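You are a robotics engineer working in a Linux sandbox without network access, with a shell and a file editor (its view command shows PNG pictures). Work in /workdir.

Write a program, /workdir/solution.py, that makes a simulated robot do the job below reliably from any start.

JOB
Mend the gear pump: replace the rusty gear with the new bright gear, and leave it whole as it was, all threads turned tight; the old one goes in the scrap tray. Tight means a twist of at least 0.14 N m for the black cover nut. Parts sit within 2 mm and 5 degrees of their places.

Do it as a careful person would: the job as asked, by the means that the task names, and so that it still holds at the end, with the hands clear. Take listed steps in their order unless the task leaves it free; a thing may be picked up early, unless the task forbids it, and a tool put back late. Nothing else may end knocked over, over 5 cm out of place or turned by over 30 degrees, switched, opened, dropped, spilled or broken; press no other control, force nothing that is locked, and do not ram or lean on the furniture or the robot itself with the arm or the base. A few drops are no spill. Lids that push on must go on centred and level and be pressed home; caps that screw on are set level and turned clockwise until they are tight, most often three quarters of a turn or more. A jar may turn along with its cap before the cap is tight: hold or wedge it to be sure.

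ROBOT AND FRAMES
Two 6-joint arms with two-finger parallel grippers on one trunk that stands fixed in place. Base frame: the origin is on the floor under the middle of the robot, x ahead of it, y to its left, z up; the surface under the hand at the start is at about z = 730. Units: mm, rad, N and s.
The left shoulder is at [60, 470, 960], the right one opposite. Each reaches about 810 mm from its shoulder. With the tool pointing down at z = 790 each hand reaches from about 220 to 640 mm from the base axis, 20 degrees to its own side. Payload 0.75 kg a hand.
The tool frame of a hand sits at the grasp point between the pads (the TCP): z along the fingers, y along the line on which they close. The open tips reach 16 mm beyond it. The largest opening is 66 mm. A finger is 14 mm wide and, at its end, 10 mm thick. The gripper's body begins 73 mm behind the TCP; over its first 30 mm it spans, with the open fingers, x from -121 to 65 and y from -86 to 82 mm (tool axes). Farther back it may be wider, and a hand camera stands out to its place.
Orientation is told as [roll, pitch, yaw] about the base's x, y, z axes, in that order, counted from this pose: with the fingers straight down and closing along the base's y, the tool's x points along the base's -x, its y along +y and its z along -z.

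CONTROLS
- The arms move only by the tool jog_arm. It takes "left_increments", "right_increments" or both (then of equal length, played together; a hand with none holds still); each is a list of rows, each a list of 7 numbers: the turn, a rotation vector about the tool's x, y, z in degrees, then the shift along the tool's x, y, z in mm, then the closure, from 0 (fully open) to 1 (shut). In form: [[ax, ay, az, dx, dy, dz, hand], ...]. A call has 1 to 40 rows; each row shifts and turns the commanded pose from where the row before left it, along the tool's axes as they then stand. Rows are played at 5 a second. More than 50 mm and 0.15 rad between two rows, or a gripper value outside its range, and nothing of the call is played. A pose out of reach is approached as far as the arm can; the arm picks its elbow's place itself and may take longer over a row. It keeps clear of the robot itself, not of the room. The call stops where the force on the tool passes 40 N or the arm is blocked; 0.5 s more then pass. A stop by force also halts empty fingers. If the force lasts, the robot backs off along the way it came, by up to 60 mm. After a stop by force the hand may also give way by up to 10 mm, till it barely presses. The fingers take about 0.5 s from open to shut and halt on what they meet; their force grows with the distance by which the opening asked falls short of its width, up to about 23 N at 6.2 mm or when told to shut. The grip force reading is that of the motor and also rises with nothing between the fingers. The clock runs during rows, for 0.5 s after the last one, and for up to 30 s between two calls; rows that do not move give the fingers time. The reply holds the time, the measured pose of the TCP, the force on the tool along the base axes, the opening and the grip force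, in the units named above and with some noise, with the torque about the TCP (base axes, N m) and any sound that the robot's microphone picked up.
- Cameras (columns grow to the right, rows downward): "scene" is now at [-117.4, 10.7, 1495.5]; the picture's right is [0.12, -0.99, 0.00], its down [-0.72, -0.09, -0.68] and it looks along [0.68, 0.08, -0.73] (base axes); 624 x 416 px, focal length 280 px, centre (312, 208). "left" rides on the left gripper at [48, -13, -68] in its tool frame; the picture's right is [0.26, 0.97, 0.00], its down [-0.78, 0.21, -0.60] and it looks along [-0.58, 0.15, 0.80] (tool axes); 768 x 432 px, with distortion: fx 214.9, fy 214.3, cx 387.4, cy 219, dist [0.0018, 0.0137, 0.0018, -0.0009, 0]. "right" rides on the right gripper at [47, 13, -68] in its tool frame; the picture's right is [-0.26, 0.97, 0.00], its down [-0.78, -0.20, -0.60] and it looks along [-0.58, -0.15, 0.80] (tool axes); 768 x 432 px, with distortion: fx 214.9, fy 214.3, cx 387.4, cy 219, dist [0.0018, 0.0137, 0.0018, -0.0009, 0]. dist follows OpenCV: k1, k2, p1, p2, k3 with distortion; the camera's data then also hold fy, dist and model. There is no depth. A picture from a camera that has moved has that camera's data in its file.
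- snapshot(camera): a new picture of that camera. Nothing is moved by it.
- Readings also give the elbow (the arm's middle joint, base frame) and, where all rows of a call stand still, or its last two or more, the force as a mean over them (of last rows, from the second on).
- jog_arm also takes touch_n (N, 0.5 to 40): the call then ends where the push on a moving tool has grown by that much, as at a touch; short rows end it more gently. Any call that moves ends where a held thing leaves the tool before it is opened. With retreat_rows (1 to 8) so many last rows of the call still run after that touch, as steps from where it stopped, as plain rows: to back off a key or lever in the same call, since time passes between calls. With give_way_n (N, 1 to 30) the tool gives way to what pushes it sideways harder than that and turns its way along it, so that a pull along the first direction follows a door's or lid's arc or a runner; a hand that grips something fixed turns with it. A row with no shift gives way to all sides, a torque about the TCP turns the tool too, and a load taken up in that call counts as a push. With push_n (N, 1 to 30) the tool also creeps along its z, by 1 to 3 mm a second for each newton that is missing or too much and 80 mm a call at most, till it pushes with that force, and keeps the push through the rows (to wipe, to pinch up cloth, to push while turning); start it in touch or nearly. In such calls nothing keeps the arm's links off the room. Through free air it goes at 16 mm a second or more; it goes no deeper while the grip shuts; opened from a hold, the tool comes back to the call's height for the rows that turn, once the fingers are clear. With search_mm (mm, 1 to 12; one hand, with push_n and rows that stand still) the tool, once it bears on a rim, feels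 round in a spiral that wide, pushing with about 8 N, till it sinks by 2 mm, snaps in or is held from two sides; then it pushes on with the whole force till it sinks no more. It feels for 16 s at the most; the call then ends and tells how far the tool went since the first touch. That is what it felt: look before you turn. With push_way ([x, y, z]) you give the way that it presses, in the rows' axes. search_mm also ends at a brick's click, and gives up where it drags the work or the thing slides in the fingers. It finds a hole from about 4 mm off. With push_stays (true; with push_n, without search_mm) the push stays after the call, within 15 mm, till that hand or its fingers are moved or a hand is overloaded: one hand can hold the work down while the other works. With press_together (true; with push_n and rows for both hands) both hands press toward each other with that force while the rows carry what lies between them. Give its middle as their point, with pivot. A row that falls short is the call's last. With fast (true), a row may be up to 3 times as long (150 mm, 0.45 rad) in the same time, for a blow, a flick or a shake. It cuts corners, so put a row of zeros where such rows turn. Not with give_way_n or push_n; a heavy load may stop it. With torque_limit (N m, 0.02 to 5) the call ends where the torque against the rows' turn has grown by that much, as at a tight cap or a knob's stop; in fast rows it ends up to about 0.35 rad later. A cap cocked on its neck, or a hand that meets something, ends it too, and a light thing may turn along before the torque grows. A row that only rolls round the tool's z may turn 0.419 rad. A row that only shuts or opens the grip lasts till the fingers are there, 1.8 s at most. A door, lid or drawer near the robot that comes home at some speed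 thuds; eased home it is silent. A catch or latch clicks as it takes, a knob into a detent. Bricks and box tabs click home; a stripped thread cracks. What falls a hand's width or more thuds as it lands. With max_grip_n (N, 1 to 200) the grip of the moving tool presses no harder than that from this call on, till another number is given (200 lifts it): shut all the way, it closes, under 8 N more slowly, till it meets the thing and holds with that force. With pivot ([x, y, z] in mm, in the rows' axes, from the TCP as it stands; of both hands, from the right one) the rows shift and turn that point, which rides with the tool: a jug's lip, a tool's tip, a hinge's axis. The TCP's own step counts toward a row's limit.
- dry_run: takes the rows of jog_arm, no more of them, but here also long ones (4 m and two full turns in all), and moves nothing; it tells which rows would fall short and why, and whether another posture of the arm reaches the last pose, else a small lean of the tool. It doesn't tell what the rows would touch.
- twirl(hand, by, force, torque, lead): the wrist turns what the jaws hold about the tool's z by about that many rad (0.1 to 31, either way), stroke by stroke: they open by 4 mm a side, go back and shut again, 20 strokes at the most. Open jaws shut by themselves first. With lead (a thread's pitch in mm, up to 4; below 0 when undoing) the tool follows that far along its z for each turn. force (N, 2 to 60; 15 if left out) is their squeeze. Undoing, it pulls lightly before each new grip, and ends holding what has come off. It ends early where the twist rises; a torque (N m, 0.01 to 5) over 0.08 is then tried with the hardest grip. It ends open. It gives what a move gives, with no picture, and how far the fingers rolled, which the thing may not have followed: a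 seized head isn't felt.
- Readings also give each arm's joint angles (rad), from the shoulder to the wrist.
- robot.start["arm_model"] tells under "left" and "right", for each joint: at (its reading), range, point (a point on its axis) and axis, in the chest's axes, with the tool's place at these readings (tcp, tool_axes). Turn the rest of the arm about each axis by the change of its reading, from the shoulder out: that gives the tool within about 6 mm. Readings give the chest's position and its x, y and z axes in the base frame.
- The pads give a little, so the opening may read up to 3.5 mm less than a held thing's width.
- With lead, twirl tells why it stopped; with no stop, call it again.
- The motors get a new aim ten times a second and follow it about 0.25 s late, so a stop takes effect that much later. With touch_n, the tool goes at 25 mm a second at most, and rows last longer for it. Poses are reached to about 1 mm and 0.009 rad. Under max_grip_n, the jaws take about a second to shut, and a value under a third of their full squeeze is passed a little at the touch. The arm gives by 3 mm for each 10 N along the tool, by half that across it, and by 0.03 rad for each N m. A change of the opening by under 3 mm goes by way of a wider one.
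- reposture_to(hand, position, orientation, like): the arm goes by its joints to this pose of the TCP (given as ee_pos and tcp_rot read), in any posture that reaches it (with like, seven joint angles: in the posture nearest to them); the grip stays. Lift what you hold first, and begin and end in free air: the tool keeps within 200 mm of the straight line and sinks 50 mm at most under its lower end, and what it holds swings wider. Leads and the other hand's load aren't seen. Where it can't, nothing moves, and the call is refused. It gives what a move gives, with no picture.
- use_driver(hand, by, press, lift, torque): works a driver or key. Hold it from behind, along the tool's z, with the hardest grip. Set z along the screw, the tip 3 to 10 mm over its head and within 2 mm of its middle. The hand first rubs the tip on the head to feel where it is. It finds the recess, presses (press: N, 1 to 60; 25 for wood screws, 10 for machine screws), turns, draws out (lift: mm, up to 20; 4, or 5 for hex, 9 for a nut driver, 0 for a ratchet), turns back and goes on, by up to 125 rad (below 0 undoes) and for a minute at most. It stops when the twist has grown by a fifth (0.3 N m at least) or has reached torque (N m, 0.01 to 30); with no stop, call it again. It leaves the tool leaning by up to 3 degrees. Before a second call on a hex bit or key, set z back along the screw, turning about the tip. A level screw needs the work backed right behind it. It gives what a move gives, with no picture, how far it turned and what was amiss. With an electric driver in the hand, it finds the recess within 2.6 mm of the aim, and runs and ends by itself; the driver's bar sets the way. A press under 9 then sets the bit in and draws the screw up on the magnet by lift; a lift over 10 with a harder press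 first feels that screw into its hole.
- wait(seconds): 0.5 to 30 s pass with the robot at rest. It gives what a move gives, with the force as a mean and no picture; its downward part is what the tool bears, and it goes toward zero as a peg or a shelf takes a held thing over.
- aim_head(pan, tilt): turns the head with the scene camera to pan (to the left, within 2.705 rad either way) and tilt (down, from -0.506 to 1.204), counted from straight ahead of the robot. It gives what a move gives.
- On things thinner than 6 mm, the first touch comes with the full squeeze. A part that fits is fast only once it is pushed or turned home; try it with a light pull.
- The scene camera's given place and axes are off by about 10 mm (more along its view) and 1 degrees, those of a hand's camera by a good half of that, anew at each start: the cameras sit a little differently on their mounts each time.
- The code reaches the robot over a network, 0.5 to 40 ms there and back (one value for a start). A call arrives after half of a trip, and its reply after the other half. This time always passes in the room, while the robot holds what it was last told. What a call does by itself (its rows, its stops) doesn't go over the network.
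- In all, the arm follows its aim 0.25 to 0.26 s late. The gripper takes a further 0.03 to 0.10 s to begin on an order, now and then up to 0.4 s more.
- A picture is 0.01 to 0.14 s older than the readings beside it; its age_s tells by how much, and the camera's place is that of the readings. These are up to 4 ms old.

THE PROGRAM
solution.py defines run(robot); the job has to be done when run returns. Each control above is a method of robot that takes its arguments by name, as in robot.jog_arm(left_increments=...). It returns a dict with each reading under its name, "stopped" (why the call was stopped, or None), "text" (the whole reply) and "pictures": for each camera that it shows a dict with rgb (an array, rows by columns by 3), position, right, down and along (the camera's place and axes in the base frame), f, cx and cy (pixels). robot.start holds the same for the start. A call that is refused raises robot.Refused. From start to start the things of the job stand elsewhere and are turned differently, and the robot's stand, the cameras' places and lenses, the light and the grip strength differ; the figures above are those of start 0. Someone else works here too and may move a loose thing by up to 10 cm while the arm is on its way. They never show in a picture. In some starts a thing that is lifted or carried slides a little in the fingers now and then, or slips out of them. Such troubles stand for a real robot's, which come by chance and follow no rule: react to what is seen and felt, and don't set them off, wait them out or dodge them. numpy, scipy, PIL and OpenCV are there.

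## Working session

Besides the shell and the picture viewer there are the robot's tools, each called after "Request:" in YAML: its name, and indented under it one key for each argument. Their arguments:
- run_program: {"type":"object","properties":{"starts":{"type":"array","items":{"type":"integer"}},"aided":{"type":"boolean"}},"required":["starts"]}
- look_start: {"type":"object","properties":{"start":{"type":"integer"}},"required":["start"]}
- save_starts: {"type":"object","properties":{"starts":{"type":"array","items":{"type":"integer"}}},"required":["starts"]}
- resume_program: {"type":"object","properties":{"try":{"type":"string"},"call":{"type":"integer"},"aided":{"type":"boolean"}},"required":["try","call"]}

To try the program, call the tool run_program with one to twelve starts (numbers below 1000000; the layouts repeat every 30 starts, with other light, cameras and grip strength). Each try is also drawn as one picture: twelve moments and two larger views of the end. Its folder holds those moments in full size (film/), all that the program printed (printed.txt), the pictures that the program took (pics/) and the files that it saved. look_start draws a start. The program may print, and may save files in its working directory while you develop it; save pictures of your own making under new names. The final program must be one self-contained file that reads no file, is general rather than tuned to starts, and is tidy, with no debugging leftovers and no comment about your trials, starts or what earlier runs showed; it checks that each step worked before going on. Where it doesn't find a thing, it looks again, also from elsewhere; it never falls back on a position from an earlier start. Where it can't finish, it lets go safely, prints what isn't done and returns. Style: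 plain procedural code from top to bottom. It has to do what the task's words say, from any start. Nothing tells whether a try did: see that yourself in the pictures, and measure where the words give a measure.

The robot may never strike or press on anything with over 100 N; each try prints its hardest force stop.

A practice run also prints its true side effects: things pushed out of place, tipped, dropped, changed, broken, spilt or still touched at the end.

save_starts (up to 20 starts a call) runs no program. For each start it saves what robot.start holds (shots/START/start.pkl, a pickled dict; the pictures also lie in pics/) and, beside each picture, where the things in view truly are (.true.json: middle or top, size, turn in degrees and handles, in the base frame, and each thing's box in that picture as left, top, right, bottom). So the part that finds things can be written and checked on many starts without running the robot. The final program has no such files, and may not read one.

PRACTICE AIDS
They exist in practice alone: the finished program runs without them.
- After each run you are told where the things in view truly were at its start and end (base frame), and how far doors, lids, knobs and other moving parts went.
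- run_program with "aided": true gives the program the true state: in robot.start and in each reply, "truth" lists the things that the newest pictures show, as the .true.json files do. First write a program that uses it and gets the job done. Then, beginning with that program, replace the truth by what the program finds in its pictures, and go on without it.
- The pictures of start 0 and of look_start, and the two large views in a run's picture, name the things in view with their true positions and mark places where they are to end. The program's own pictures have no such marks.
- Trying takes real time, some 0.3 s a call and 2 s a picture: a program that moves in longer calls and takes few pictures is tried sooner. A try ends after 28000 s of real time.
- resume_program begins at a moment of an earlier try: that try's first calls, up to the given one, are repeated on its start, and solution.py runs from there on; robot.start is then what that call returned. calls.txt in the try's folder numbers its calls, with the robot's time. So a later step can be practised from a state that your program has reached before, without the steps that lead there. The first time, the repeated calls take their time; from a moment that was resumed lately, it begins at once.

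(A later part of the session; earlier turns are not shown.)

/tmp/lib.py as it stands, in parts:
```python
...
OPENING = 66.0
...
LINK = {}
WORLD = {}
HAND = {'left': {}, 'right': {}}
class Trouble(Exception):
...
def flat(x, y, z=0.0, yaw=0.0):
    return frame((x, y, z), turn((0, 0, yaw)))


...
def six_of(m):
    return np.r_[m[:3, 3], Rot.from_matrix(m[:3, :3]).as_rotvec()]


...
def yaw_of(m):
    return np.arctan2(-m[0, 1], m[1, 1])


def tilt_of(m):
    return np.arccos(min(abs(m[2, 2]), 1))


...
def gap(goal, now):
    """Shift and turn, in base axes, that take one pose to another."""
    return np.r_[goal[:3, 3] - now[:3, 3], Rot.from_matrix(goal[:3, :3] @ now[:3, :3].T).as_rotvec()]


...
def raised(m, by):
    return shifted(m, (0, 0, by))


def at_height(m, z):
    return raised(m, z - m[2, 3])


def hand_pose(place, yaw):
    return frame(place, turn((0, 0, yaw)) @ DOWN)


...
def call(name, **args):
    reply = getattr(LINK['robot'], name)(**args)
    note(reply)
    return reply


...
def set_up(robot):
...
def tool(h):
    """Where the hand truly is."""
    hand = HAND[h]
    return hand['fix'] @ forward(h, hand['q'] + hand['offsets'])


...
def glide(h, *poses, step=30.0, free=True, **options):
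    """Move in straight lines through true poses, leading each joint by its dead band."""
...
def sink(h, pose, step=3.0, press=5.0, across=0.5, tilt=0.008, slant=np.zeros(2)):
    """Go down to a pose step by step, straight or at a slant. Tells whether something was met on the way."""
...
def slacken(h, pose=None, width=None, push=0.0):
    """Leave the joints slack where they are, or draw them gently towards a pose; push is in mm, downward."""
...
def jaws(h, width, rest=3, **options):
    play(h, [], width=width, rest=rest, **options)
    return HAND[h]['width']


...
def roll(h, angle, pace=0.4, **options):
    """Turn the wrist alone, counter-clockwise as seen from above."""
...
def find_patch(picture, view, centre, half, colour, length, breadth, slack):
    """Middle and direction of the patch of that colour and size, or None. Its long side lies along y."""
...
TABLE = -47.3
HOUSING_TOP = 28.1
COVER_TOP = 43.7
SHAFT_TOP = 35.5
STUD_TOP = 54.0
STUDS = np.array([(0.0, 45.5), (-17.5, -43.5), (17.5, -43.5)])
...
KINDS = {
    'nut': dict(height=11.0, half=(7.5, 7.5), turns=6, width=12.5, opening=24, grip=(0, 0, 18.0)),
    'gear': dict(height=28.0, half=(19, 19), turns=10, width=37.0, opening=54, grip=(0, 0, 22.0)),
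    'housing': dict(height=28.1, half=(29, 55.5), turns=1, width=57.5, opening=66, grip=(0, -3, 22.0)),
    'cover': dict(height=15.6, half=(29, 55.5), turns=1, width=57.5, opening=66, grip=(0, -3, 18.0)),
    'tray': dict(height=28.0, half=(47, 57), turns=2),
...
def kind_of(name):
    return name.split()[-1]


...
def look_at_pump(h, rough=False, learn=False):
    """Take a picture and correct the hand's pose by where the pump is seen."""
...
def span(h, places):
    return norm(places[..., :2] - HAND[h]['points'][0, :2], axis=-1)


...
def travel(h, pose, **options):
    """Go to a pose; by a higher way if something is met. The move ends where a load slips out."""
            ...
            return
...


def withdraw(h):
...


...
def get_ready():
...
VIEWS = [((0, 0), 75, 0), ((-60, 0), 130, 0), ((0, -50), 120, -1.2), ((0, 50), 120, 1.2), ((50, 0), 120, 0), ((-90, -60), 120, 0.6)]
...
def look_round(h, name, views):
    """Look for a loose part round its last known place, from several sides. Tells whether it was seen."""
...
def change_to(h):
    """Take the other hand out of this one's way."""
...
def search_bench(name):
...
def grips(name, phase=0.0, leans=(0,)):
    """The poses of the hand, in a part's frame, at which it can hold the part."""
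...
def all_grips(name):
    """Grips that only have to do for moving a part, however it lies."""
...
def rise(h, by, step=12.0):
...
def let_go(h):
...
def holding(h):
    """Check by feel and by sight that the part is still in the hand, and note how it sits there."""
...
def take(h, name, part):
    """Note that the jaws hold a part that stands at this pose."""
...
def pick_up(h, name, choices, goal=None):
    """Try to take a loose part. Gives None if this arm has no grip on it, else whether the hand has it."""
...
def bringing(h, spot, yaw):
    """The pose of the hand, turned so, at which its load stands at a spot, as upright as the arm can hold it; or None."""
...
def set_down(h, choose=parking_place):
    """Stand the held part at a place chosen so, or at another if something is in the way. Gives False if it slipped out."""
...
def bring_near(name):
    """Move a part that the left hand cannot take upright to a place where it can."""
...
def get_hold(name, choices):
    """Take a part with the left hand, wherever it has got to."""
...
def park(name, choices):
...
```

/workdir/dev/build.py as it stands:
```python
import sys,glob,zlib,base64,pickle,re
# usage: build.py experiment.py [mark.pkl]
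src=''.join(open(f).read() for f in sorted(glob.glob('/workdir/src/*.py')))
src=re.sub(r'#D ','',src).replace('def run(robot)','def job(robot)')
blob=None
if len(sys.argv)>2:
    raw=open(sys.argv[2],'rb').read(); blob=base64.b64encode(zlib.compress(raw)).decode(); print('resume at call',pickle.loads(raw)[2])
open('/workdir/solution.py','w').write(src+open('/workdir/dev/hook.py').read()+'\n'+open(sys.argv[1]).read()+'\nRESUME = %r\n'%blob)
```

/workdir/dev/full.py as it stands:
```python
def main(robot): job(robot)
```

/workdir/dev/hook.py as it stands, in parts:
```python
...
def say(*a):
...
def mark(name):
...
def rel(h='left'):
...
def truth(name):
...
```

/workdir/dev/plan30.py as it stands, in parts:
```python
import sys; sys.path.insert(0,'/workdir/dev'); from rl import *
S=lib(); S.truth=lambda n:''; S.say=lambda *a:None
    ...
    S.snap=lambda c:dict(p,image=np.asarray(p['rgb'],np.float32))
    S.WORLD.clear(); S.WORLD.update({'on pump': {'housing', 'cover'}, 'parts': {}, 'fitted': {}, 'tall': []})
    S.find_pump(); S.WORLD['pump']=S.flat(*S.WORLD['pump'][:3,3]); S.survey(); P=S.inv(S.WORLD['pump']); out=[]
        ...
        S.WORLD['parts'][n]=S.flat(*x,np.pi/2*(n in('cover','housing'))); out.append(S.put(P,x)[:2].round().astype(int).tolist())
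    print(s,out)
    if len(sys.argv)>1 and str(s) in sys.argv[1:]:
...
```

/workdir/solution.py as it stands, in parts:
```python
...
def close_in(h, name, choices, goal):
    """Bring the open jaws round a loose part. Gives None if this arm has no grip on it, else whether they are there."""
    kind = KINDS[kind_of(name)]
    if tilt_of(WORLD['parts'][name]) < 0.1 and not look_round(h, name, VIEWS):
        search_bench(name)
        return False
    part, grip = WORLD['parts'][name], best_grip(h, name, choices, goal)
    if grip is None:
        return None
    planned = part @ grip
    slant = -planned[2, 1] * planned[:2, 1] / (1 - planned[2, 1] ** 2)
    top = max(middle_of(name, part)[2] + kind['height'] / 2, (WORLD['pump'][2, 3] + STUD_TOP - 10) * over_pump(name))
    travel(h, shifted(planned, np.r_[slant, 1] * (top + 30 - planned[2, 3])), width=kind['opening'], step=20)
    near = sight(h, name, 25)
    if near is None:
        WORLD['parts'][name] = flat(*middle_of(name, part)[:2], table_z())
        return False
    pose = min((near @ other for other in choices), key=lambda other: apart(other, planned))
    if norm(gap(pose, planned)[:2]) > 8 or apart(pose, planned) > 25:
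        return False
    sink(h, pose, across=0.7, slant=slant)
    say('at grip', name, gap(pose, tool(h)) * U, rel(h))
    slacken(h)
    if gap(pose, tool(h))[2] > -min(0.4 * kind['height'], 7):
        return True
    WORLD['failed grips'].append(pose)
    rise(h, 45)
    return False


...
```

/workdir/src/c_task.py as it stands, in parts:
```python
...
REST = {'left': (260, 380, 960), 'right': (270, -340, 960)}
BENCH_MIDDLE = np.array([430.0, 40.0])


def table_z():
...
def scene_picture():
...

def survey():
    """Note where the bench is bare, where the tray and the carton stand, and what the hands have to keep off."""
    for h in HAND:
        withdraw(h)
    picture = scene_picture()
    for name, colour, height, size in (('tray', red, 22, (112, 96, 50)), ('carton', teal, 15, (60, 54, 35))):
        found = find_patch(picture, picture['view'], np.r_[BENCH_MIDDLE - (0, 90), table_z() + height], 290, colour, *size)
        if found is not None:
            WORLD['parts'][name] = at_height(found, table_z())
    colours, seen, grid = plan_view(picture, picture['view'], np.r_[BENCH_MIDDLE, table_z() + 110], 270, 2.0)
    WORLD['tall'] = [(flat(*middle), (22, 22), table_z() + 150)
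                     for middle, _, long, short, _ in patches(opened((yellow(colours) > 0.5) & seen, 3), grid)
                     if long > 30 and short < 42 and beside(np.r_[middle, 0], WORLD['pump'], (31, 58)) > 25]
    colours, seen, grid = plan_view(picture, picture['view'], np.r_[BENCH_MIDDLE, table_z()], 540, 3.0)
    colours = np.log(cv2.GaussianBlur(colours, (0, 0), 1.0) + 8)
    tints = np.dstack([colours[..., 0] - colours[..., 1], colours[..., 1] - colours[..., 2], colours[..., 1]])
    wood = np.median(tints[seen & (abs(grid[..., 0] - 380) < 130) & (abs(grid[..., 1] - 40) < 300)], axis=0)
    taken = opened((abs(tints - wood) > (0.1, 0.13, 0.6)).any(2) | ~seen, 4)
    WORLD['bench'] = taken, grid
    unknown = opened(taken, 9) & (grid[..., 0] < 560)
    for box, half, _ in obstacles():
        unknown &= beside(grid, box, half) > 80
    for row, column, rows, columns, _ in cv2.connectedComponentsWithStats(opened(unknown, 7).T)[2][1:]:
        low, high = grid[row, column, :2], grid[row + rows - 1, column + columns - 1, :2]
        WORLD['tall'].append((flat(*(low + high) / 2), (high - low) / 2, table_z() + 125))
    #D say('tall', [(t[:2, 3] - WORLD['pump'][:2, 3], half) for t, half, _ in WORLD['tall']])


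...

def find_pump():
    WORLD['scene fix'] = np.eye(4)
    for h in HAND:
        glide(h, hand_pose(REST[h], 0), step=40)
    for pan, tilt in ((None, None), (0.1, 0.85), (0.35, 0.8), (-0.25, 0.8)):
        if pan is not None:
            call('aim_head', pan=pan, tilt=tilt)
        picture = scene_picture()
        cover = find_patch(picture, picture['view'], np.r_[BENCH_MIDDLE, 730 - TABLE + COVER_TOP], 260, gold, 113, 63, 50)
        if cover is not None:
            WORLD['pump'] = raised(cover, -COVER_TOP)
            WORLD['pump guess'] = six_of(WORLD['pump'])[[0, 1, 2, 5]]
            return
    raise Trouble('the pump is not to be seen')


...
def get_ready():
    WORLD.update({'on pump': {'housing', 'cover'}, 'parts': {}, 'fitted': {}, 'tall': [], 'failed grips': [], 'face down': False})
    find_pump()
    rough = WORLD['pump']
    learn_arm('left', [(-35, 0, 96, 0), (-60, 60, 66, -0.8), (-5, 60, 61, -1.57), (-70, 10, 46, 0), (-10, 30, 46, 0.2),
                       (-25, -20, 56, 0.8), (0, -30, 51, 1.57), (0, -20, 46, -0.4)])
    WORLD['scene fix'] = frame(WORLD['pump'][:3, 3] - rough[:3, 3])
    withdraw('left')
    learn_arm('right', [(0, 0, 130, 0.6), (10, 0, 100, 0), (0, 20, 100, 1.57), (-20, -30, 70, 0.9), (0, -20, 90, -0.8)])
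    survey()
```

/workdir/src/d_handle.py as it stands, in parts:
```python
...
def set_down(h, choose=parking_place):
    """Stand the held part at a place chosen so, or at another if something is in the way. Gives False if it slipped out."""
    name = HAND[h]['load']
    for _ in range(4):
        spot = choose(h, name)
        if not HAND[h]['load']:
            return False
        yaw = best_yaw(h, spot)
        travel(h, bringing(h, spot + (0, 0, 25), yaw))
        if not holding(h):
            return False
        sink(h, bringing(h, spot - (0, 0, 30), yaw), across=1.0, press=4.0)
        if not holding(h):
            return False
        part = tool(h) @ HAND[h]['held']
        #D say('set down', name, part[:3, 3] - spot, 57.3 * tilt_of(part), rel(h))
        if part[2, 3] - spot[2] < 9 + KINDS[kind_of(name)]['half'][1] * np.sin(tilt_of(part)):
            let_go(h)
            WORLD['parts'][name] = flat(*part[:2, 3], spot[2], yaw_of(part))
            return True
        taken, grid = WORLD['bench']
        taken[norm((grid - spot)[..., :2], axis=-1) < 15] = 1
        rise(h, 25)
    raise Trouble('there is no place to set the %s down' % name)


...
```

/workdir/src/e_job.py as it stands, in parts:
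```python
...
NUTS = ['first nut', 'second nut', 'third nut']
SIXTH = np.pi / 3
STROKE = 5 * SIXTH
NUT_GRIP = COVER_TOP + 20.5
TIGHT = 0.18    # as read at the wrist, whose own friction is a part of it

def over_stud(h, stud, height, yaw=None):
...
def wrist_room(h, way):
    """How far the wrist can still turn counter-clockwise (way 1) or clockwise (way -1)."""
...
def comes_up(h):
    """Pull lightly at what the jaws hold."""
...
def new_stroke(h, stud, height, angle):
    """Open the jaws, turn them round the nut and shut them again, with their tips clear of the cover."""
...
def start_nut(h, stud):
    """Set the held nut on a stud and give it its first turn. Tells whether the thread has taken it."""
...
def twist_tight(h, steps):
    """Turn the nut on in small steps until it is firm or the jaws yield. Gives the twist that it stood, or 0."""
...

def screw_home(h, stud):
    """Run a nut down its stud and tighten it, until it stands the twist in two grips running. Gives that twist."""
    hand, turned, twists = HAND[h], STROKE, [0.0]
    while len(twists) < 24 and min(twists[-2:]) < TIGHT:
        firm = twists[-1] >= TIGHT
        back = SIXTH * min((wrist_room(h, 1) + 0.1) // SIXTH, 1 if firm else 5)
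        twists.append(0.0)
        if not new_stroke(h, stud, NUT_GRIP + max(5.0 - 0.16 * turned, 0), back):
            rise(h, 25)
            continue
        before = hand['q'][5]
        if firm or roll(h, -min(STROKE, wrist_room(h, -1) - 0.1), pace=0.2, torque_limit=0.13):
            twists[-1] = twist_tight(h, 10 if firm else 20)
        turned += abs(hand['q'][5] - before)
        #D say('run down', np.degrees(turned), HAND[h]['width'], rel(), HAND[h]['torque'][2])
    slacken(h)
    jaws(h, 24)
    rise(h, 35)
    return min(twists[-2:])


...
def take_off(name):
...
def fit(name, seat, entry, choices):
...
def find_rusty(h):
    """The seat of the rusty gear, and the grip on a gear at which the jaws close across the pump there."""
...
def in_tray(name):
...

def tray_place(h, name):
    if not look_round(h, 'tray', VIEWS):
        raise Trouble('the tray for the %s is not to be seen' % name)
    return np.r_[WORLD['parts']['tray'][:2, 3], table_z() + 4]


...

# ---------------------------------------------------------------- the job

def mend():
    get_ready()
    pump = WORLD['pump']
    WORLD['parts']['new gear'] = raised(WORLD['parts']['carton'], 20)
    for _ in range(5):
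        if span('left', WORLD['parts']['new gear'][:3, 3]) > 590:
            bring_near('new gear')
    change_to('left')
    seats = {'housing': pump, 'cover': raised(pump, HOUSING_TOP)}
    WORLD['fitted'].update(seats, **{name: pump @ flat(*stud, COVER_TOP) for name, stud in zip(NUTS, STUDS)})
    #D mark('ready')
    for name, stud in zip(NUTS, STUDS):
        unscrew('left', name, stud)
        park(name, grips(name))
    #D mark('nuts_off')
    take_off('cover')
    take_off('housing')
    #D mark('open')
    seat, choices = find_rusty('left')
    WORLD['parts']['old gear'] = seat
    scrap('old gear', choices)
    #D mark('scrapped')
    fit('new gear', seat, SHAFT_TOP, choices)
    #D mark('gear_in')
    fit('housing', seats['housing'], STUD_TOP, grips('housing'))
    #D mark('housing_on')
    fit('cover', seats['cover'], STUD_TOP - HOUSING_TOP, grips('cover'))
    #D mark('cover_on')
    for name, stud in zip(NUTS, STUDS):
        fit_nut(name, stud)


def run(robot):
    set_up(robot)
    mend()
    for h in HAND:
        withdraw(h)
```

```bash
cd /workdir && cp -r src /tmp/src_024 && cat > /tmp/p2.py <<'E'
import sys; sys.path.insert(0,'/workdir/dev'); from ed import *

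# ---- the head camera looks again from other poses
sub('c_task',"""BENCH_MIDDLE = np.array([430.0, 40.0])
""","""BENCH_MIDDLE = np.array([430.0, 40.0])
GAZES = [(0.1, 0.85), (0.35, 0.8), (-0.25, 0.8), (0.1, 0.7)]
""")
sub('c_task',"""def survey():""",'''def spot_from_head(colour, height, size):
    """Look for a patch of that colour and size on the bench, turning the head until it is seen."""
    for gaze in [None] + GAZES:
        if gaze:
            call('aim_head', pan=gaze[0], tilt=gaze[1])
        picture = scene_picture()
        found = find_patch(picture, picture['view'], np.r_[BENCH_MIDDLE - (0, 70), height], 300, colour, *size)
        if found is not None:
            return found
    return None


def survey():''')
sub('c_task',"""    for name, colour, height, size in (('tray', red, 22, (112, 96, 50)), ('carton', teal, 15, (60, 54, 35))):
        found = find_patch(picture, picture['view'], np.r_[BENCH_MIDDLE - (0, 90), table_z() + height], 290, colour, *size)
""","""    for name, colour, height, size in (('tray', red, 22, (112, 96, 50)), ('carton', teal, 15, (60, 54, 35))):
        found = spot_from_head(colour, table_z() + height, size)
""")
fun('c_task','find_pump','''
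def find_pump():
    for h in HAND:
        glide(h, hand_pose(REST[h], 0), step=40)
    cover = spot_from_head(gold, BENCH_TOP - TABLE + COVER_TOP, (113, 63, 50))
    if cover is None:
        raise Trouble('the pump is not to be seen')
    WORLD['pump'] = raised(cover, -COVER_TOP)
    WORLD['pump guess'] = six_of(WORLD['pump'])[[0, 1, 2, 5]]
''')
sub('c_task',"BENCH_MIDDLE = np","BENCH_TOP = 730.0\nBENCH_MIDDLE = np")
sub('c_task',"""    WORLD.update({'on pump': {'housing', 'cover'}, 'parts': {}, 'fitted': {}, 'tall': [], 'failed grips': [], 'face down': False})
""","""    WORLD.update({'on pump': {'housing', 'cover'}, 'parts': {}, 'fitted': {}, 'tall': [], 'failed grips': [],
                  'face down': False, 'scene fix': np.eye(4)})
""")

# ---- setting down: feel twice before taking a stop for an obstacle
sub('d_handle',"""        sink(h, bringing(h, spot - (0, 0, 30), yaw), across=1.0, press=4.0)
        if not holding(h):
            return False
        part = tool(h) @ HAND[h]['held']
        #D say('set down', name, part[:3, 3] - spot, 57.3 * tilt_of(part), rel(h))
        if part[2, 3] - spot[2] < 9 + KINDS[kind_of(name)]['half'][1] * np.sin(tilt_of(part)):
            let_go(h)
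            WORLD['parts'][name] = flat(*part[:2, 3], spot[2], yaw_of(part))
            return True
""","""        for allowed in (4, 9):
            sink(h, bringing(h, spot - (0, 0, 30), yaw), across=1.0, press=4.0)
            if not holding(h):
                return False
            part = tool(h) @ HAND[h]['held']
            #D say('set down', name, part[:3, 3] - spot, 57.3 * tilt_of(part), rel(h))
            if part[2, 3] - spot[2] < allowed + KINDS[kind_of(name)]['half'][1] * np.sin(tilt_of(part)):
                let_go(h)
                WORLD['parts'][name] = flat(*part[:2, 3], spot[2], yaw_of(part))
                return True
""")
E
python /tmp/p2.py; sed -n 1,75p src/c_task.py | grep -n "picture" | head -20
```

```text
20:def scene_picture():
21:    picture = snap('scene')
22:    picture['hidden'] = np.zeros(picture['image'].shape[:2], np.uint8)
23:    axes = Rot.from_matrix(np.c_[picture['right'], picture['down'], picture['along']]).as_matrix()
24:    picture['view'] = inv(WORLD['scene fix'] @ frame(picture['position'], axes))
25:    return picture
33:        picture = scene_picture()
34:        found = find_patch(picture, picture['view'], np.r_[BENCH_MIDDLE - (0, 70), height], 300, colour, *size)
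44:    picture = scene_picture()
49:    colours, seen, grid = plan_view(picture, picture['view'], np.r_[BENCH_MIDDLE, table_z() + 110], 270, 2.0)
53:    colours, seen, grid = plan_view(picture, picture['view'], np.r_[BENCH_MIDDLE, table_z()], 540, 3.0)
```

```bash
cd /workdir && cat > /tmp/p3.py <<'E'
import sys; sys.path.insert(0,'/workdir/dev'); from ed import *

sub('e_job',"""TIGHT = 0.18 ""","""THREAD = 12 * np.pi    # about how far a nut turns from the top of its stud to the cover
TIGHT = 0.18 """)
fun('e_job','unscrew','''
def has_left_stud(h, name):
    """Look for a nut that the jaws keep missing. If it is not on its stud, it counts as loose from here on."""
    back, seat = tool(h), WORLD['fitted'].pop(name)
    WORLD['parts'][name] = seat
    if not look_round(h, name, VIEWS) or norm(gap(WORLD['parts'][name], seat)[:2]) > 5:
        return True
    del WORLD['parts'][name]
    WORLD['fitted'][name] = seat
    travel(h, back, width=24)
    look_at_pump(h)
    return False


def unscrew(h, name, stud, turned=0.0):
    """Turn a nut off its stud and lift it."""
    travel(h, over_stud(h, stud, NUT_GRIP + 35, 0), width=24)
    look_at_pump(h)
    misses = 0
    for _ in range(18):
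        if not new_stroke(h, stud, NUT_GRIP + 5 * min(turned / THREAD, 1), -SIXTH * min((wrist_room(h, -1) + 0.1) // SIXTH, 5)):
            rise(h, 25)
            misses += 1
            if misses % 2 == 0 and has_left_stud(h, name):
                return
            continue
        angle = min(STROKE, wrist_room(h, 1))
        roll(h, angle)
        turned += angle
        #D say('turned', np.degrees(turned), HAND[h]['width'], rel())
        grip = (inv(WORLD['pump']) @ tool(h))[2, 3] - STUD_TOP + 2
        if turned > 0.7 * THREAD and comes_up(h):
            del WORLD['fitted'][name]
            take(h, name, tool(h) @ inv(hand_pose((0, 0, grip), 0)))
            rise(h, 12)
            holding(h)
            return
    raise Trouble('the %s does not come off' % name)
''')
fun('e_job','screw_home','''
def screw_home(h, name, stud):
    """Run a nut down its stud until it stands the twist in two grips running. Gives that twist and how far the nut went."""
    hand, turned, twists, misses = HAND[h], STROKE, [0.0], 0
    while len(twists) < 24 and min(twists[-2:]) < TIGHT:
        firm = twists[-1] >= TIGHT
        back = SIXTH * min((wrist_room(h, 1) + 0.1) // SIXTH, 1 if firm else 5)
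        twists.append(0.0)
        if not new_stroke(h, stud, NUT_GRIP + max(5 - 6 * turned / THREAD, 0), back):
            rise(h, 25)
            misses += 1
            if misses % 2 == 0 and has_left_stud(h, name):
                return 0.0, turned
            continue
        before = hand['q'][5]
        if firm or roll(h, -min(STROKE, wrist_room(h, -1) - 0.1), pace=0.2, torque_limit=0.13):
            twists[-1] = twist_tight(h, 10 if firm else 20)
        turned += abs(hand['q'][5] - before)
        #D say('run down', np.degrees(turned), HAND[h]['width'], rel(), HAND[h]['torque'][2])
    slacken(h)
    jaws(h, 24)
    rise(h, 35)
    return min(twists[-2:]), turned
''')
fun('e_job','fit_nut','''
def fit_nut(h, name, stud):
    """Screw a nut on. One that jams on its way down is taken off and set on anew."""
    for _ in range(6):
        get_hold(name, grips(name))
        if start_nut(h, stud):
            WORLD['fitted'][name] = WORLD['pump'] @ flat(*stud, COVER_TOP)
            twist, turned = screw_home(h, name, stud)
            if name in WORLD['fitted'] and turned > 0.7 * THREAD:
                if twist < TIGHT:
                    break
                print('The %s stands %.2f N m, as read at the wrist.' % (name, twist))
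                return
            if name in WORLD['fitted']:
                unscrew(h, name, stud, THREAD - turned)
        if HAND[h]['load']:
            park(name, grips(name))
    raise Trouble('the %s does not get tight' % name)
''')
fun('e_job','tray_place','''
def tray_place(h, name):
    return np.r_[WORLD['parts']['tray'][:2, 3], table_z() + 4]
''')
fun('e_job','scrap','''
def tray_hand():
    return 'left' if span('left', WORLD['parts']['tray'][:3, 3]) < 660 else 'right'


def scrap(name):
    """Stand a gear in the tray; by way of the right hand if the tray is too far for the left."""
    for _ in range(8):
        h = tray_hand()
        for other in HAND:
            if other != h and HAND[other]['load']:
                set_down(other)
        change_to(h)
        if not HAND[h]['load']:
            got = pick_up(h, name, all_grips(name), tray_place(h, name))
            if got is None:
                bring_near(name)
            if not got:
                continue
        if not look_round(h, 'tray', VIEWS):
            search_bench('tray')
        elif span(h, tray_place(h, name)) < 690 or h == tray_hand():
            if set_down(h, tray_place) and look_round(h, name, VIEWS) and in_tray(name):
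                #D say('scrapped', truth(name), truth('tray'))
                return
    raise Trouble('the old gear does not get into the tray')
''')
s=open('/workdir/src/e_job.py').read()
s=s[:s.index('# ---------------------------------------------------------------- the job')]+'''# ---------------------------------------------------------------- the job

def clear_hand(h):
    """Put down what a hand holds, or let go of what it grips, and take the hand away."""
    hand = HAND[h]
    if hand['load']:
        try:
            set_down(h)
        except Trouble:
            sink(h, at_height(tool(h), table_z()))
            let_go(h)
    elif hand['closure'] == 1:
        slacken(h)
        jaws(h, min(hand['width'] + 12, OPENING))
        rise(h, 45)
    withdraw(h)


def clear_hands():
    for h in HAND:
        try:
            clear_hand(h)
        except (Trouble, LINK['robot'].Refused) as trouble:
            print('The %s hand could not be taken away: %s.' % (h, trouble))


def succeeds(step, *args):
    """Do a step that the later ones can do without."""
    try:
        step(*args)
    except Trouble as trouble:
        print('Going on, though %s.' % trouble)
        clear_hands()
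        return False
    return True


def find_new_gear():
    """Find the new gear and the tray, and see to it that the left hand can reach the gear."""
    parts = WORLD['parts']
    parts['new gear'] = raised(parts.get('carton', flat(*BENCH_MIDDLE, table_z())), KINDS['carton']['height'])
    if 'carton' not in parts:
        search_bench('new gear')
    if 'tray' not in parts:
        parts['tray'] = flat(*BENCH_MIDDLE, table_z())
        search_bench('tray')
    for _ in range(5):
        if span('left', parts['new gear'][:3, 3]) > 590:
            bring_near('new gear')
    change_to('left')


def mend(to_do):
    get_ready()
    find_new_gear()
    pump = WORLD['pump']
    seats = {'housing': pump, 'cover': raised(pump, HOUSING_TOP)}
    WORLD['fitted'].update(seats, **{name: pump @ flat(*stud, COVER_TOP) for name, stud in zip(NUTS, STUDS)})
    #D mark('ready')
    for name, stud in zip(NUTS, STUDS):
        unscrew('left', name, stud)
        park(name, grips(name))
    #D mark('nuts_off')
    take_off('cover')
    take_off('housing')
    to_do.remove('open the pump')
    #D mark('open')
    seat, choices = find_rusty('left')
    WORLD['parts']['old gear'] = seat
    get_hold('old gear', choices)
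    if succeeds(scrap, 'old gear'):
        to_do.remove('put the rusty gear in the tray')
    #D mark('scrapped')
    fit('new gear', seat, SHAFT_TOP, choices)
    to_do.remove('fit the new gear')
    #D mark('gear_in')
    fit('housing', seats['housing'], STUD_TOP, grips('housing'))
    to_do.remove('fit the housing')
    #D mark('housing_on')
    fit('cover', seats['cover'], STUD_TOP - HOUSING_TOP, grips('cover'))
    to_do.remove('fit the cover')
    #D mark('cover_on')
    for name, stud in zip(NUTS, STUDS):
        if succeeds(fit_nut, 'left', name, stud):
            to_do.remove('tighten the ' + name)


def run(robot):
    to_do = ['open the pump', 'put the rusty gear in the tray', 'fit the new gear', 'fit the housing', 'fit the cover']
    to_do += ['tighten the ' + name for name in NUTS]
    set_up(robot)
    try:
        mend(to_do)
    except Exception as trouble:
        #D say(traceback.format_exc())
        print('Stopped: %s.' % trouble)
    clear_hands()
    print('Not done: %s.' % ', '.join(to_do) if to_do else 'The pump is mended.')
'''
open('/workdir/src/e_job.py','w').write(s)
E
python /tmp/p3.py && sed -i "s/S.WORLD.update({'on pump': {'housing', 'cover'}, /S.WORLD.update({'scene fix':np.eye(4),'on pump': {'housing', 'cover'}, /; s/    print(s,out)/    T=json.load(open(glob.glob(f'\/workdir\/shots\/{s}\/pics\/*scene*.true.json')[0])); T=T['things'] if isinstance(T,dict) else T; g=lambda n:np.array([t['centre'][:2] for t in T if t['name'].endswith(n) and 'centre' in t] or [[np.nan]*2])[0]; print(s,(S.WORLD['pump'][:2,3]-g('pump cover')).round(),[(S.WORLD['parts'][n][:2,3]-g(n)).round() if n in S.WORLD['parts'] else None for n in ('tray','carton')],out[-1])/; s/^S=lib()/import json; S=lib(); S.call=lambda *a,**k:None/" dev/plan30.py && python dev/plan30.py
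```

```text
0 [14. 20.] [array([19., 14.]), array([22., 18.])] [-156, -17]
1 [-9. 16.] [array([-6., 14.]), array([-4., 17.])] [-154, -158]
2 [-15. -11.] [array([-13., -12.]), array([-13., -11.])] [-142, -49]
3 [ 3. -5.] [array([ 7., -4.]), array([ 6., -5.])] [-195, -155]
4 [3. 2.] [array([ 2., -4.]), array([ 1., -3.])] [-147, -151]
5 [-8. 14.] [array([-1., 11.]), array([-3., 15.])] [-149, -33]
6 [-1. 16.] [array([ 1., 17.]), array([ 1., 19.])] [-153, -26]
7 [-8.  5.] [array([-4.,  3.]), array([-7.,  5.])] [-149, 25]
8 [-14. -11.] [array([ -9., -12.]), array([-11., -11.])] [-143, -31]
9 [14. 15.] [array([13., 10.]), array([19., 12.])] [-143, -21]
10 [-4.  8.] [array([-4., 10.]), array([-4.,  8.])] [-99, -51]
11 [-16.   1.] [array([-13.,   5.]), array([-19.,   3.])] [-12, 284]
12 [-32.  22.] [array([-24.,  16.]), array([-34.,  21.])] [-175, -120]
13 [13. -5.] [array([14., -4.]), array([15., -4.])] [-98, 4]
14 [-5. -1.] [array([-3., -2.]), array([-5.,  1.])] [-161, 40]
15 [-18.  -8.] [array([-19.,  -7.]), array([-23.,  -6.])] [-145, 5]
16 [-10.  13.] [array([-4., 14.]), array([-8., 19.])] [-147, 28]
17 [-16.   5.] [array([-12.,   6.]), array([-14.,   7.])] [-150, -203]
18 [16. 16.] [array([18., 16.]), array([20., 18.])] [-155, -1]
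19 [ 6. 12.] [array([11.,  7.]), array([9., 8.])] [-154, -75]
20 [-27.   8.] [array([-21.,  10.]), array([-26.,  12.])] [-16, 280]
21 [-7. -9.] [array([-3., -7.]), array([-4., -7.])] [-147, -46]
22 [-8. -9.] [array([-3., -8.]), array([-8., -8.])] [-92, 3]
23 [4. 4.] [array([13.,  5.]), array([9., 6.])] [-149, -43]
24 [19.  2.] [array([18.,  2.]), array([18.,  1.])] [-152, -15]
25 [-0.  0.] [array([1., 3.]), array([-3.,  2.])] [-147, -161]
26 [-9. 14.] [array([-4., 14.]), array([-6., 15.])] [-148, -60]
27 [ 0. 25.] [array([ 2., 24.]), array([ 0., 24.])] [-151, 14]
28 [12. 16.] [array([10.,  8.]), array([16., 13.])] [-160, -32]
29 [18. 21.] [array([13., 16.]), array([17., 17.])] [-43, -128]
```

```bash
cd /workdir && cat > /tmp/p4.py <<'E'
import sys; sys.path.insert(0,'/workdir/dev'); from ed import *
sub('d_handle',"""    kind = KINDS[kind_of(name)]
    if tilt_of(WORLD['parts'][name]) < 0.1 and not""","""    kind = KINDS[kind_of(name)]
    if span(h, WORLD['parts'][name][:3, 3]) > 760:
        return None
    if tilt_of(WORLD['parts'][name]) < 0.1 and not""")
E
python /tmp/p4.py; python dev/build.py dev/full.py && python -c "import ast;ast.parse(open('solution.py').read())"; python -m pyflakes solution.py 2>&1 | head
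```

```text
python3.13: No module named pyflakes
```

Request:
run_program:
  starts: [100,101,103,104,105,107,108,109,110,111,112,113]
  aided: true

```text
start 100: the program ran to its end; ended at 1745 s after 887 calls; force stops 0; side effects: none; picture: runs/025_start100/film.png
truly, at the start (base frame, mm): bright gear middle [462.0, -58.0, 764.0], turned -83.0 degrees; blue gear housing middle [425.0, 70.0, 792.0], turned -90.0 degrees; gold pump cover middle [425.0, 70.0, 814.0], turned -90.0 degrees; black cover nut middle [425.0, 116.0, 827.0], turned -90.0 degrees; black cover nut middle [407.0, 27.0, 827.0], turned -90.0 degrees; black cover nut middle [442.0, 27.0, 827.0], turned -90.0 degrees; scrap tray top [265.0, -79.0, 734.0], turned -98.0 degrees; yellow nut driver middle [495.0, 230.0, 804.0], turned -90.0 degrees; scrap tray middle [265.0, -79.0, 744.0], turned -98.0 degrees; gear carton middle [462.0, -58.0, 740.0], turned -83.0 degrees; forged piston middle [315.0, -341.0, 791.0], turned -90.0 degrees; black guide plate middle [293.0, 478.0, 764.0], turned -90.0 degrees; gear pump leaflet middle [675.0, 50.0, 863.0], turned -87.0 degrees; rocker stud middle [285.0, 538.0, 761.0], turned 90.0 degrees
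truly, at the end (base frame, mm): blue gear housing middle [425.0, 70.0, 792.0], turned -90.0 degrees; gold pump cover middle [425.0, 71.0, 814.0], turned -90.0 degrees; black cover nut middle [425.0, 116.0, 827.0], turned 113.0 degrees; black cover nut middle [407.0, 27.0, 827.0], turned -174.0 degrees; black cover nut middle [442.0, 27.0, 827.0], turned 125.0 degrees; rusty gear middle [265.0, -80.0, 748.0], turned -172.0 degrees; scrap tray top [265.0, -79.0, 734.0], turned -98.0 degrees; forged piston middle [315.0, -341.0, 791.0], turned -90.0 degrees; black guide plate middle [293.0, 478.0, 764.0], turned -90.0 degrees; rocker stud middle [285.0, 538.0, 761.0], turned 90.0 degrees; red pin button middle [315.0, -447.0, 747.0], turned 90.0 degrees; rocker stud middle [285.0, 574.0, 761.0], turned 90.0 degrees; steel wrist pin middle [315.0, -495.0, 769.0], turned 90.0 degrees; silver spring retainer middle [285.0, 615.0, 758.0], turned 90.0 degrees; yellow nut driver middle [495.0, 230.0, 804.0], turned -90.0 degrees; scrap tray middle [265.0, -79.0, 744.0], turned -98.0 degrees
The first nut stands 0.30 N m, as read at the wrist.
The second nut stands 0.26 N m, as read at the wrist.
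The third nut stands 0.26 N m, as read at the wrist.
The pump is mended.
calls 887 cpu 217

start 101: the simulator could not run this start; take another

start 103: the program ran to its end; ended at 1794 s after 885 calls; force stops 0; side effects: none; picture: runs/025_start103/film.png
truly, at the start (base frame, mm): bright gear middle [490.0, -140.0, 764.0], turned -122.0 degrees; blue gear housing middle [425.0, 70.0, 792.0], turned -90.0 degrees; gold pump cover middle [425.0, 70.0, 814.0], turned -90.0 degrees; black cover nut middle [425.0, 116.0, 827.0], turned -90.0 degrees; black cover nut middle [407.0, 27.0, 827.0], turned -90.0 degrees; black cover nut middle [442.0, 27.0, 827.0], turned -90.0 degrees; scrap tray top [291.0, -27.0, 734.0], turned -98.0 degrees; yellow nut driver middle [495.0, 230.0, 804.0], turned -90.0 degrees; scrap tray middle [291.0, -27.0, 744.0], turned -98.0 degrees; gear carton middle [490.0, -140.0, 740.0], turned -122.0 degrees; forged piston middle [315.0, -341.0, 791.0], turned -90.0 degrees; gear pump leaflet middle [678.0, 61.0, 863.0], turned -88.0 degrees; black guide plate middle [293.0, 478.0, 764.0], turned -90.0 degrees; red pin button middle [315.0, -447.0, 747.0], turned 90.0 degrees; rocker stud middle [285.0, 538.0, 761.0], turned 90.0 degrees
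truly, at the end (base frame, mm): blue gear housing middle [425.0, 71.0, 792.0], turned -90.0 degrees; gold pump cover middle [425.0, 71.0, 814.0], turned -90.0 degrees; black cover nut middle [407.0, 27.0, 827.0], turned -171.0 degrees; black cover nut middle [442.0, 27.0, 827.0], turned -66.0 degrees; rusty gear middle [293.0, -30.0, 748.0], turned -12.0 degrees; scrap tray top [292.0, -29.0, 734.0], turned -98.0 degrees; forged piston middle [315.0, -341.0, 791.0], turned -90.0 degrees; black guide plate middle [293.0, 478.0, 764.0], turned -90.0 degrees; red pin button middle [315.0, -447.0, 747.0], turned 90.0 degrees; steel wrist pin middle [315.0, -495.0, 769.0], turned 90.0 degrees; rocker stud middle [285.0, 538.0, 761.0], turned 90.0 degrees; rocker stud middle [285.0, 574.0, 761.0], turned 90.0 degrees; silver spring retainer middle [285.0, 615.0, 758.0], turned 90.0 degrees; yellow nut driver middle [495.0, 230.0, 804.0], turned -90.0 degrees; gear carton middle [490.0, -140.0, 740.0], turned -122.0 degrees; black valve spring middle [285.0, 707.0, 771.0], turned 90.0 degrees
The first nut stands 0.28 N m, as read at the wrist.
The second nut stands 0.26 N m, as read at the wrist.
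The third nut stands 0.28 N m, as read at the wrist.
The pump is mended.
calls 885 cpu 212

start 104: the simulator could not run this start; take another

start 105: the simulator could not run this start; take another

start 107: the simulator could not run this start; take another

start 108: the simulator could not run this start; take another

start 109: the program did not end by itself; ended at 1019 s after 713 calls; force stops 0; side effects: pump idler gear is still touched; picture: runs/025_start109/film.png
truly, at the start (base frame, mm): bright gear middle [483.0, -134.0, 764.0], turned -101.0 degrees; blue gear housing middle [425.0, 70.0, 792.0], turned -90.0 degrees; gold pump cover middle [425.0, 70.0, 814.0], turned -90.0 degrees; black cover nut middle [425.0, 116.0, 827.0], turned -90.0 degrees; black cover nut middle [407.0, 27.0, 827.0], turned -90.0 degrees; black cover nut middle [442.0, 27.0, 827.0], turned -90.0 degrees; scrap tray top [355.0, -181.0, 734.0], turned -115.0 degrees; yellow nut driver middle [495.0, 230.0, 804.0], turned -90.0 degrees; scrap tray middle [355.0, -181.0, 744.0], turned -115.0 degrees; forged piston middle [315.0, -341.0, 791.0], turned -90.0 degrees; gear carton middle [483.0, -134.0, 740.0], turned -101.0 degrees; gear pump leaflet middle [641.0, -47.0, 863.0], turned -94.0 degrees; black guide plate middle [293.0, 478.0, 764.0], turned -90.0 degrees; red pin button middle [315.0, -447.0, 747.0], turned 90.0 degrees
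truly, at the end (base frame, mm): bright gear middle [425.0, 86.0, 792.0], turned -90.0 degrees; bright gear middle [259.0, -89.0, 744.0], turned 136.0 degrees; blue gear housing middle [311.0, 229.0, 744.0], turned 0.0 degrees; gold pump cover middle [312.0, 319.0, 737.0], turned 0.0 degrees; black cover nut middle [300.0, 153.0, 735.0], turned 29.0 degrees; black cover nut middle [337.0, 153.0, 735.0], turned 29.0 degrees; black cover nut middle [263.0, 155.0, 735.0], turned 29.0 degrees; rusty gear middle [355.0, -176.0, 748.0], turned 29.0 degrees; scrap tray middle [355.0, -180.0, 744.0], turned -115.0 degrees; black guide plate middle [293.0, 478.0, 764.0], turned -90.0 degrees; gear carton middle [483.0, -135.0, 740.0], turned -101.0 degrees; forged piston middle [315.0, -341.0, 791.0], turned -90.0 degrees; rocker stud middle [285.0, 538.0, 761.0], turned 90.0 degrees; rocker stud middle [285.0, 574.0, 761.0], turned 90.0 degrees; yellow nut driver middle [495.0, 230.0, 804.0], turned -90.0 degrees; red pin button middle [315.0, -447.0, 747.0], turned 90.0 degrees

start 110: the simulator could not run this start; take another

start 111: the program ran to its end; ended at 2798 s after 1551 calls; force stops 0; side effects: none; picture: runs/025_start111/film.png
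truly, at the start (base frame, mm): bright gear middle [465.0, -139.0, 764.0], turned -75.0 degrees; blue gear housing middle [425.0, 70.0, 792.0], turned -90.0 degrees; gold pump cover middle [425.0, 70.0, 814.0], turned -90.0 degrees; black cover nut middle [425.0, 116.0, 827.0], turned -90.0 degrees; black cover nut middle [407.0, 27.0, 827.0], turned -90.0 degrees; black cover nut middle [442.0, 27.0, 827.0], turned -90.0 degrees; scrap tray top [333.0, -137.0, 734.0], turned -54.0 degrees; yellow nut driver middle [495.0, 230.0, 804.0], turned -90.0 degrees; scrap tray middle [333.0, -137.0, 744.0], turned -54.0 degrees; gear carton middle [465.0, -139.0, 740.0], turned -75.0 degrees; forged piston middle [315.0, -341.0, 791.0], turned -90.0 degrees; black guide plate middle [293.0, 478.0, 764.0], turned -90.0 degrees; rocker stud middle [285.0, 538.0, 761.0], turned 90.0 degrees; gear pump leaflet middle [718.0, 8.0, 863.0], turned -87.0 degrees; rocker stud middle [285.0, 574.0, 761.0], turned 90.0 degrees; red pin button middle [315.0, -447.0, 747.0], turned 90.0 degrees
truly, at the end (base frame, mm): blue gear housing middle [425.0, 70.0, 792.0], turned -90.0 degrees; gold pump cover middle [425.0, 70.0, 814.0], turned -91.0 degrees; black cover nut middle [407.0, 27.0, 827.0], turned 117.0 degrees; black cover nut middle [443.0, 27.0, 827.0], turned 175.0 degrees; rusty gear middle [333.0, -135.0, 748.0], turned 50.0 degrees; scrap tray top [333.0, -138.0, 734.0], turned -54.0 degrees; forged piston middle [315.0, -341.0, 791.0], turned -90.0 degrees; black guide plate middle [293.0, 478.0, 764.0], turned -90.0 degrees; red pin button middle [315.0, -447.0, 747.0], turned 90.0 degrees; steel wrist pin middle [315.0, -495.0, 769.0], turned 90.0 degrees; rocker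 stud middle [285.0, 538.0, 761.0], turned 90.0 degrees; rocker stud middle [285.0, 574.0, 761.0], turned 90.0 degrees; scrap tray middle [333.0, -138.0, 744.0], turned -54.0 degrees; yellow nut driver middle [495.0, 230.0, 804.0], turned -90.0 degrees; silver spring retainer middle [285.0, 615.0, 758.0], turned 90.0 degrees; gear carton middle [465.0, -139.0, 740.0], turned -75.0 degrees
Going on, though the first nut does not get tight.
Going on, though the second nut does not get tight.
Going on, though the third nut does not get tight.
Not done: tighten the first nut, tighten the second nut, tighten the third nut.
calls 1551 cpu 238

start 112: the simulator could not run this start; take another

start 113: the simulator could not run this start; take another
```

```bash
cd /workdir; df -h . /tmp | cat; free -m; cat /sys/fs/cgroup/memory.max /sys/fs/cgroup/memory.peak /sys/fs/cgroup/memory.events 2>/dev/null; du -sh runs; ls runs | tail -14; for s in 101 109; do ls -la runs/025_start$s | head -20; tail -5 runs/025_start$s/printed.txt; tail -3 runs/025_start$s/calls.txt; done; ps aux --sort=-rss | head -5
```

```text
Filesystem      Size  Used Avail Use% Mounted on
/dev/vda        252G   11G   72G  13% /
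/dev/vda        252G   11G   72G  13% /
               total        used        free      shared  buff/cache   available
Mem:            3987         372        3152          13         700        3614
Swap:              0           0           0
8.3G	runs
024_start3
024_start9
025_start100
025_start101
025_start103
025_start104
025_start105
025_start107
025_start108
025_start109
025_start110
025_start111
025_start112
025_start113
total 22544
drwxr-xr-x  4 agent agent    4096 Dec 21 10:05 .
drwxr-xr-x 66 agent agent    4096 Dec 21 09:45 ..
drwxr-xr-x  2 agent agent   40960 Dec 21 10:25 .link
-rw-r--r--  1 agent agent 3272938 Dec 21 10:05 mark_cover_on.pkl
-rw-r--r--  1 agent agent 3273083 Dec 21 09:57 mark_gear_in.pkl
-rw-r--r--  1 agent agent 3272933 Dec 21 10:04 mark_housing_on.pkl
-rw-r--r--  1 agent agent 3272538 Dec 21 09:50 mark_nuts_off.pkl
-rw-r--r--  1 agent agent 3272730 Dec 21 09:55 mark_open.pkl
-rw-r--r--  1 agent agent 3272372 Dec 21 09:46 mark_ready.pkl
-rw-r--r--  1 agent agent 3273075 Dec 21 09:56 mark_scrapped.pkl
drwxr-xr-x  2 agent agent   12288 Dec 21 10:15 pics
-rw-r--r--  1 agent agent      53 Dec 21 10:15 printed.txt
-rw-r--r--  1 agent agent   85498 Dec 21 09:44 solution.py
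The first nut stands 0.27 N m, as read at the wrist.
total 14268
drwxr-xr-x  4 agent agent    4096 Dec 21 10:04 .
drwxr-xr-x 66 agent agent    4096 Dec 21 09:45 ..
-rw-r--r--  1 agent agent   14207 Jan  1  1970 calls.txt
drwxr-xr-x  2 agent agent    4096 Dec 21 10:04 film
-rw-r--r--  1 agent agent 1386146 Jan  1  1970 film.png
-rw-r--r--  1 agent agent 3272308 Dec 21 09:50 mark_nuts_off.pkl
-rw-r--r--  1 agent agent 3272500 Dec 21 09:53 mark_open.pkl
-rw-r--r--  1 agent agent 3272142 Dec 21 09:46 mark_ready.pkl
-rw-r--r--  1 agent agent 3272845 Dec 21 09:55 mark_scrapped.pkl
drwxr-xr-x  2 agent agent   12288 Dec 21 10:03 pics
-rw-r--r--  1 agent agent       0 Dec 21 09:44 printed.txt
-rw-r--r--  1 agent agent   85498 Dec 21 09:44 solution.py
711 1017.6 s jog_arm
712 1018.6 s jog_arm
713 1018.7 s snapshot
USER       PID %CPU %MEM    VSZ   RSS TTY      STAT START   TIME COMMAND
root         1  0.9  0.3  68596 14024 ?        S<Ll 06:12   2:43 /process_api --firecracker-init --addr 0.0.0.0:2024 --max-ws-buffer-size 32768 --block-local-connections --log-vsock-port 5002 --control-vsock-port 5001 --listen-vsock-port 2024 --tcp-readiness-only --auth-required
agent    17872  100  0.1   7112  4204 ?        R    10:54   0:00 ps aux --sort=-rss
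agent      446  0.0  0.0   6072  3376 ?        Ss   06:12   0:00 bash /dev/fd/3tail: cannot open 'runs/025_start101/calls.txt' for reading: No such file or directory
```

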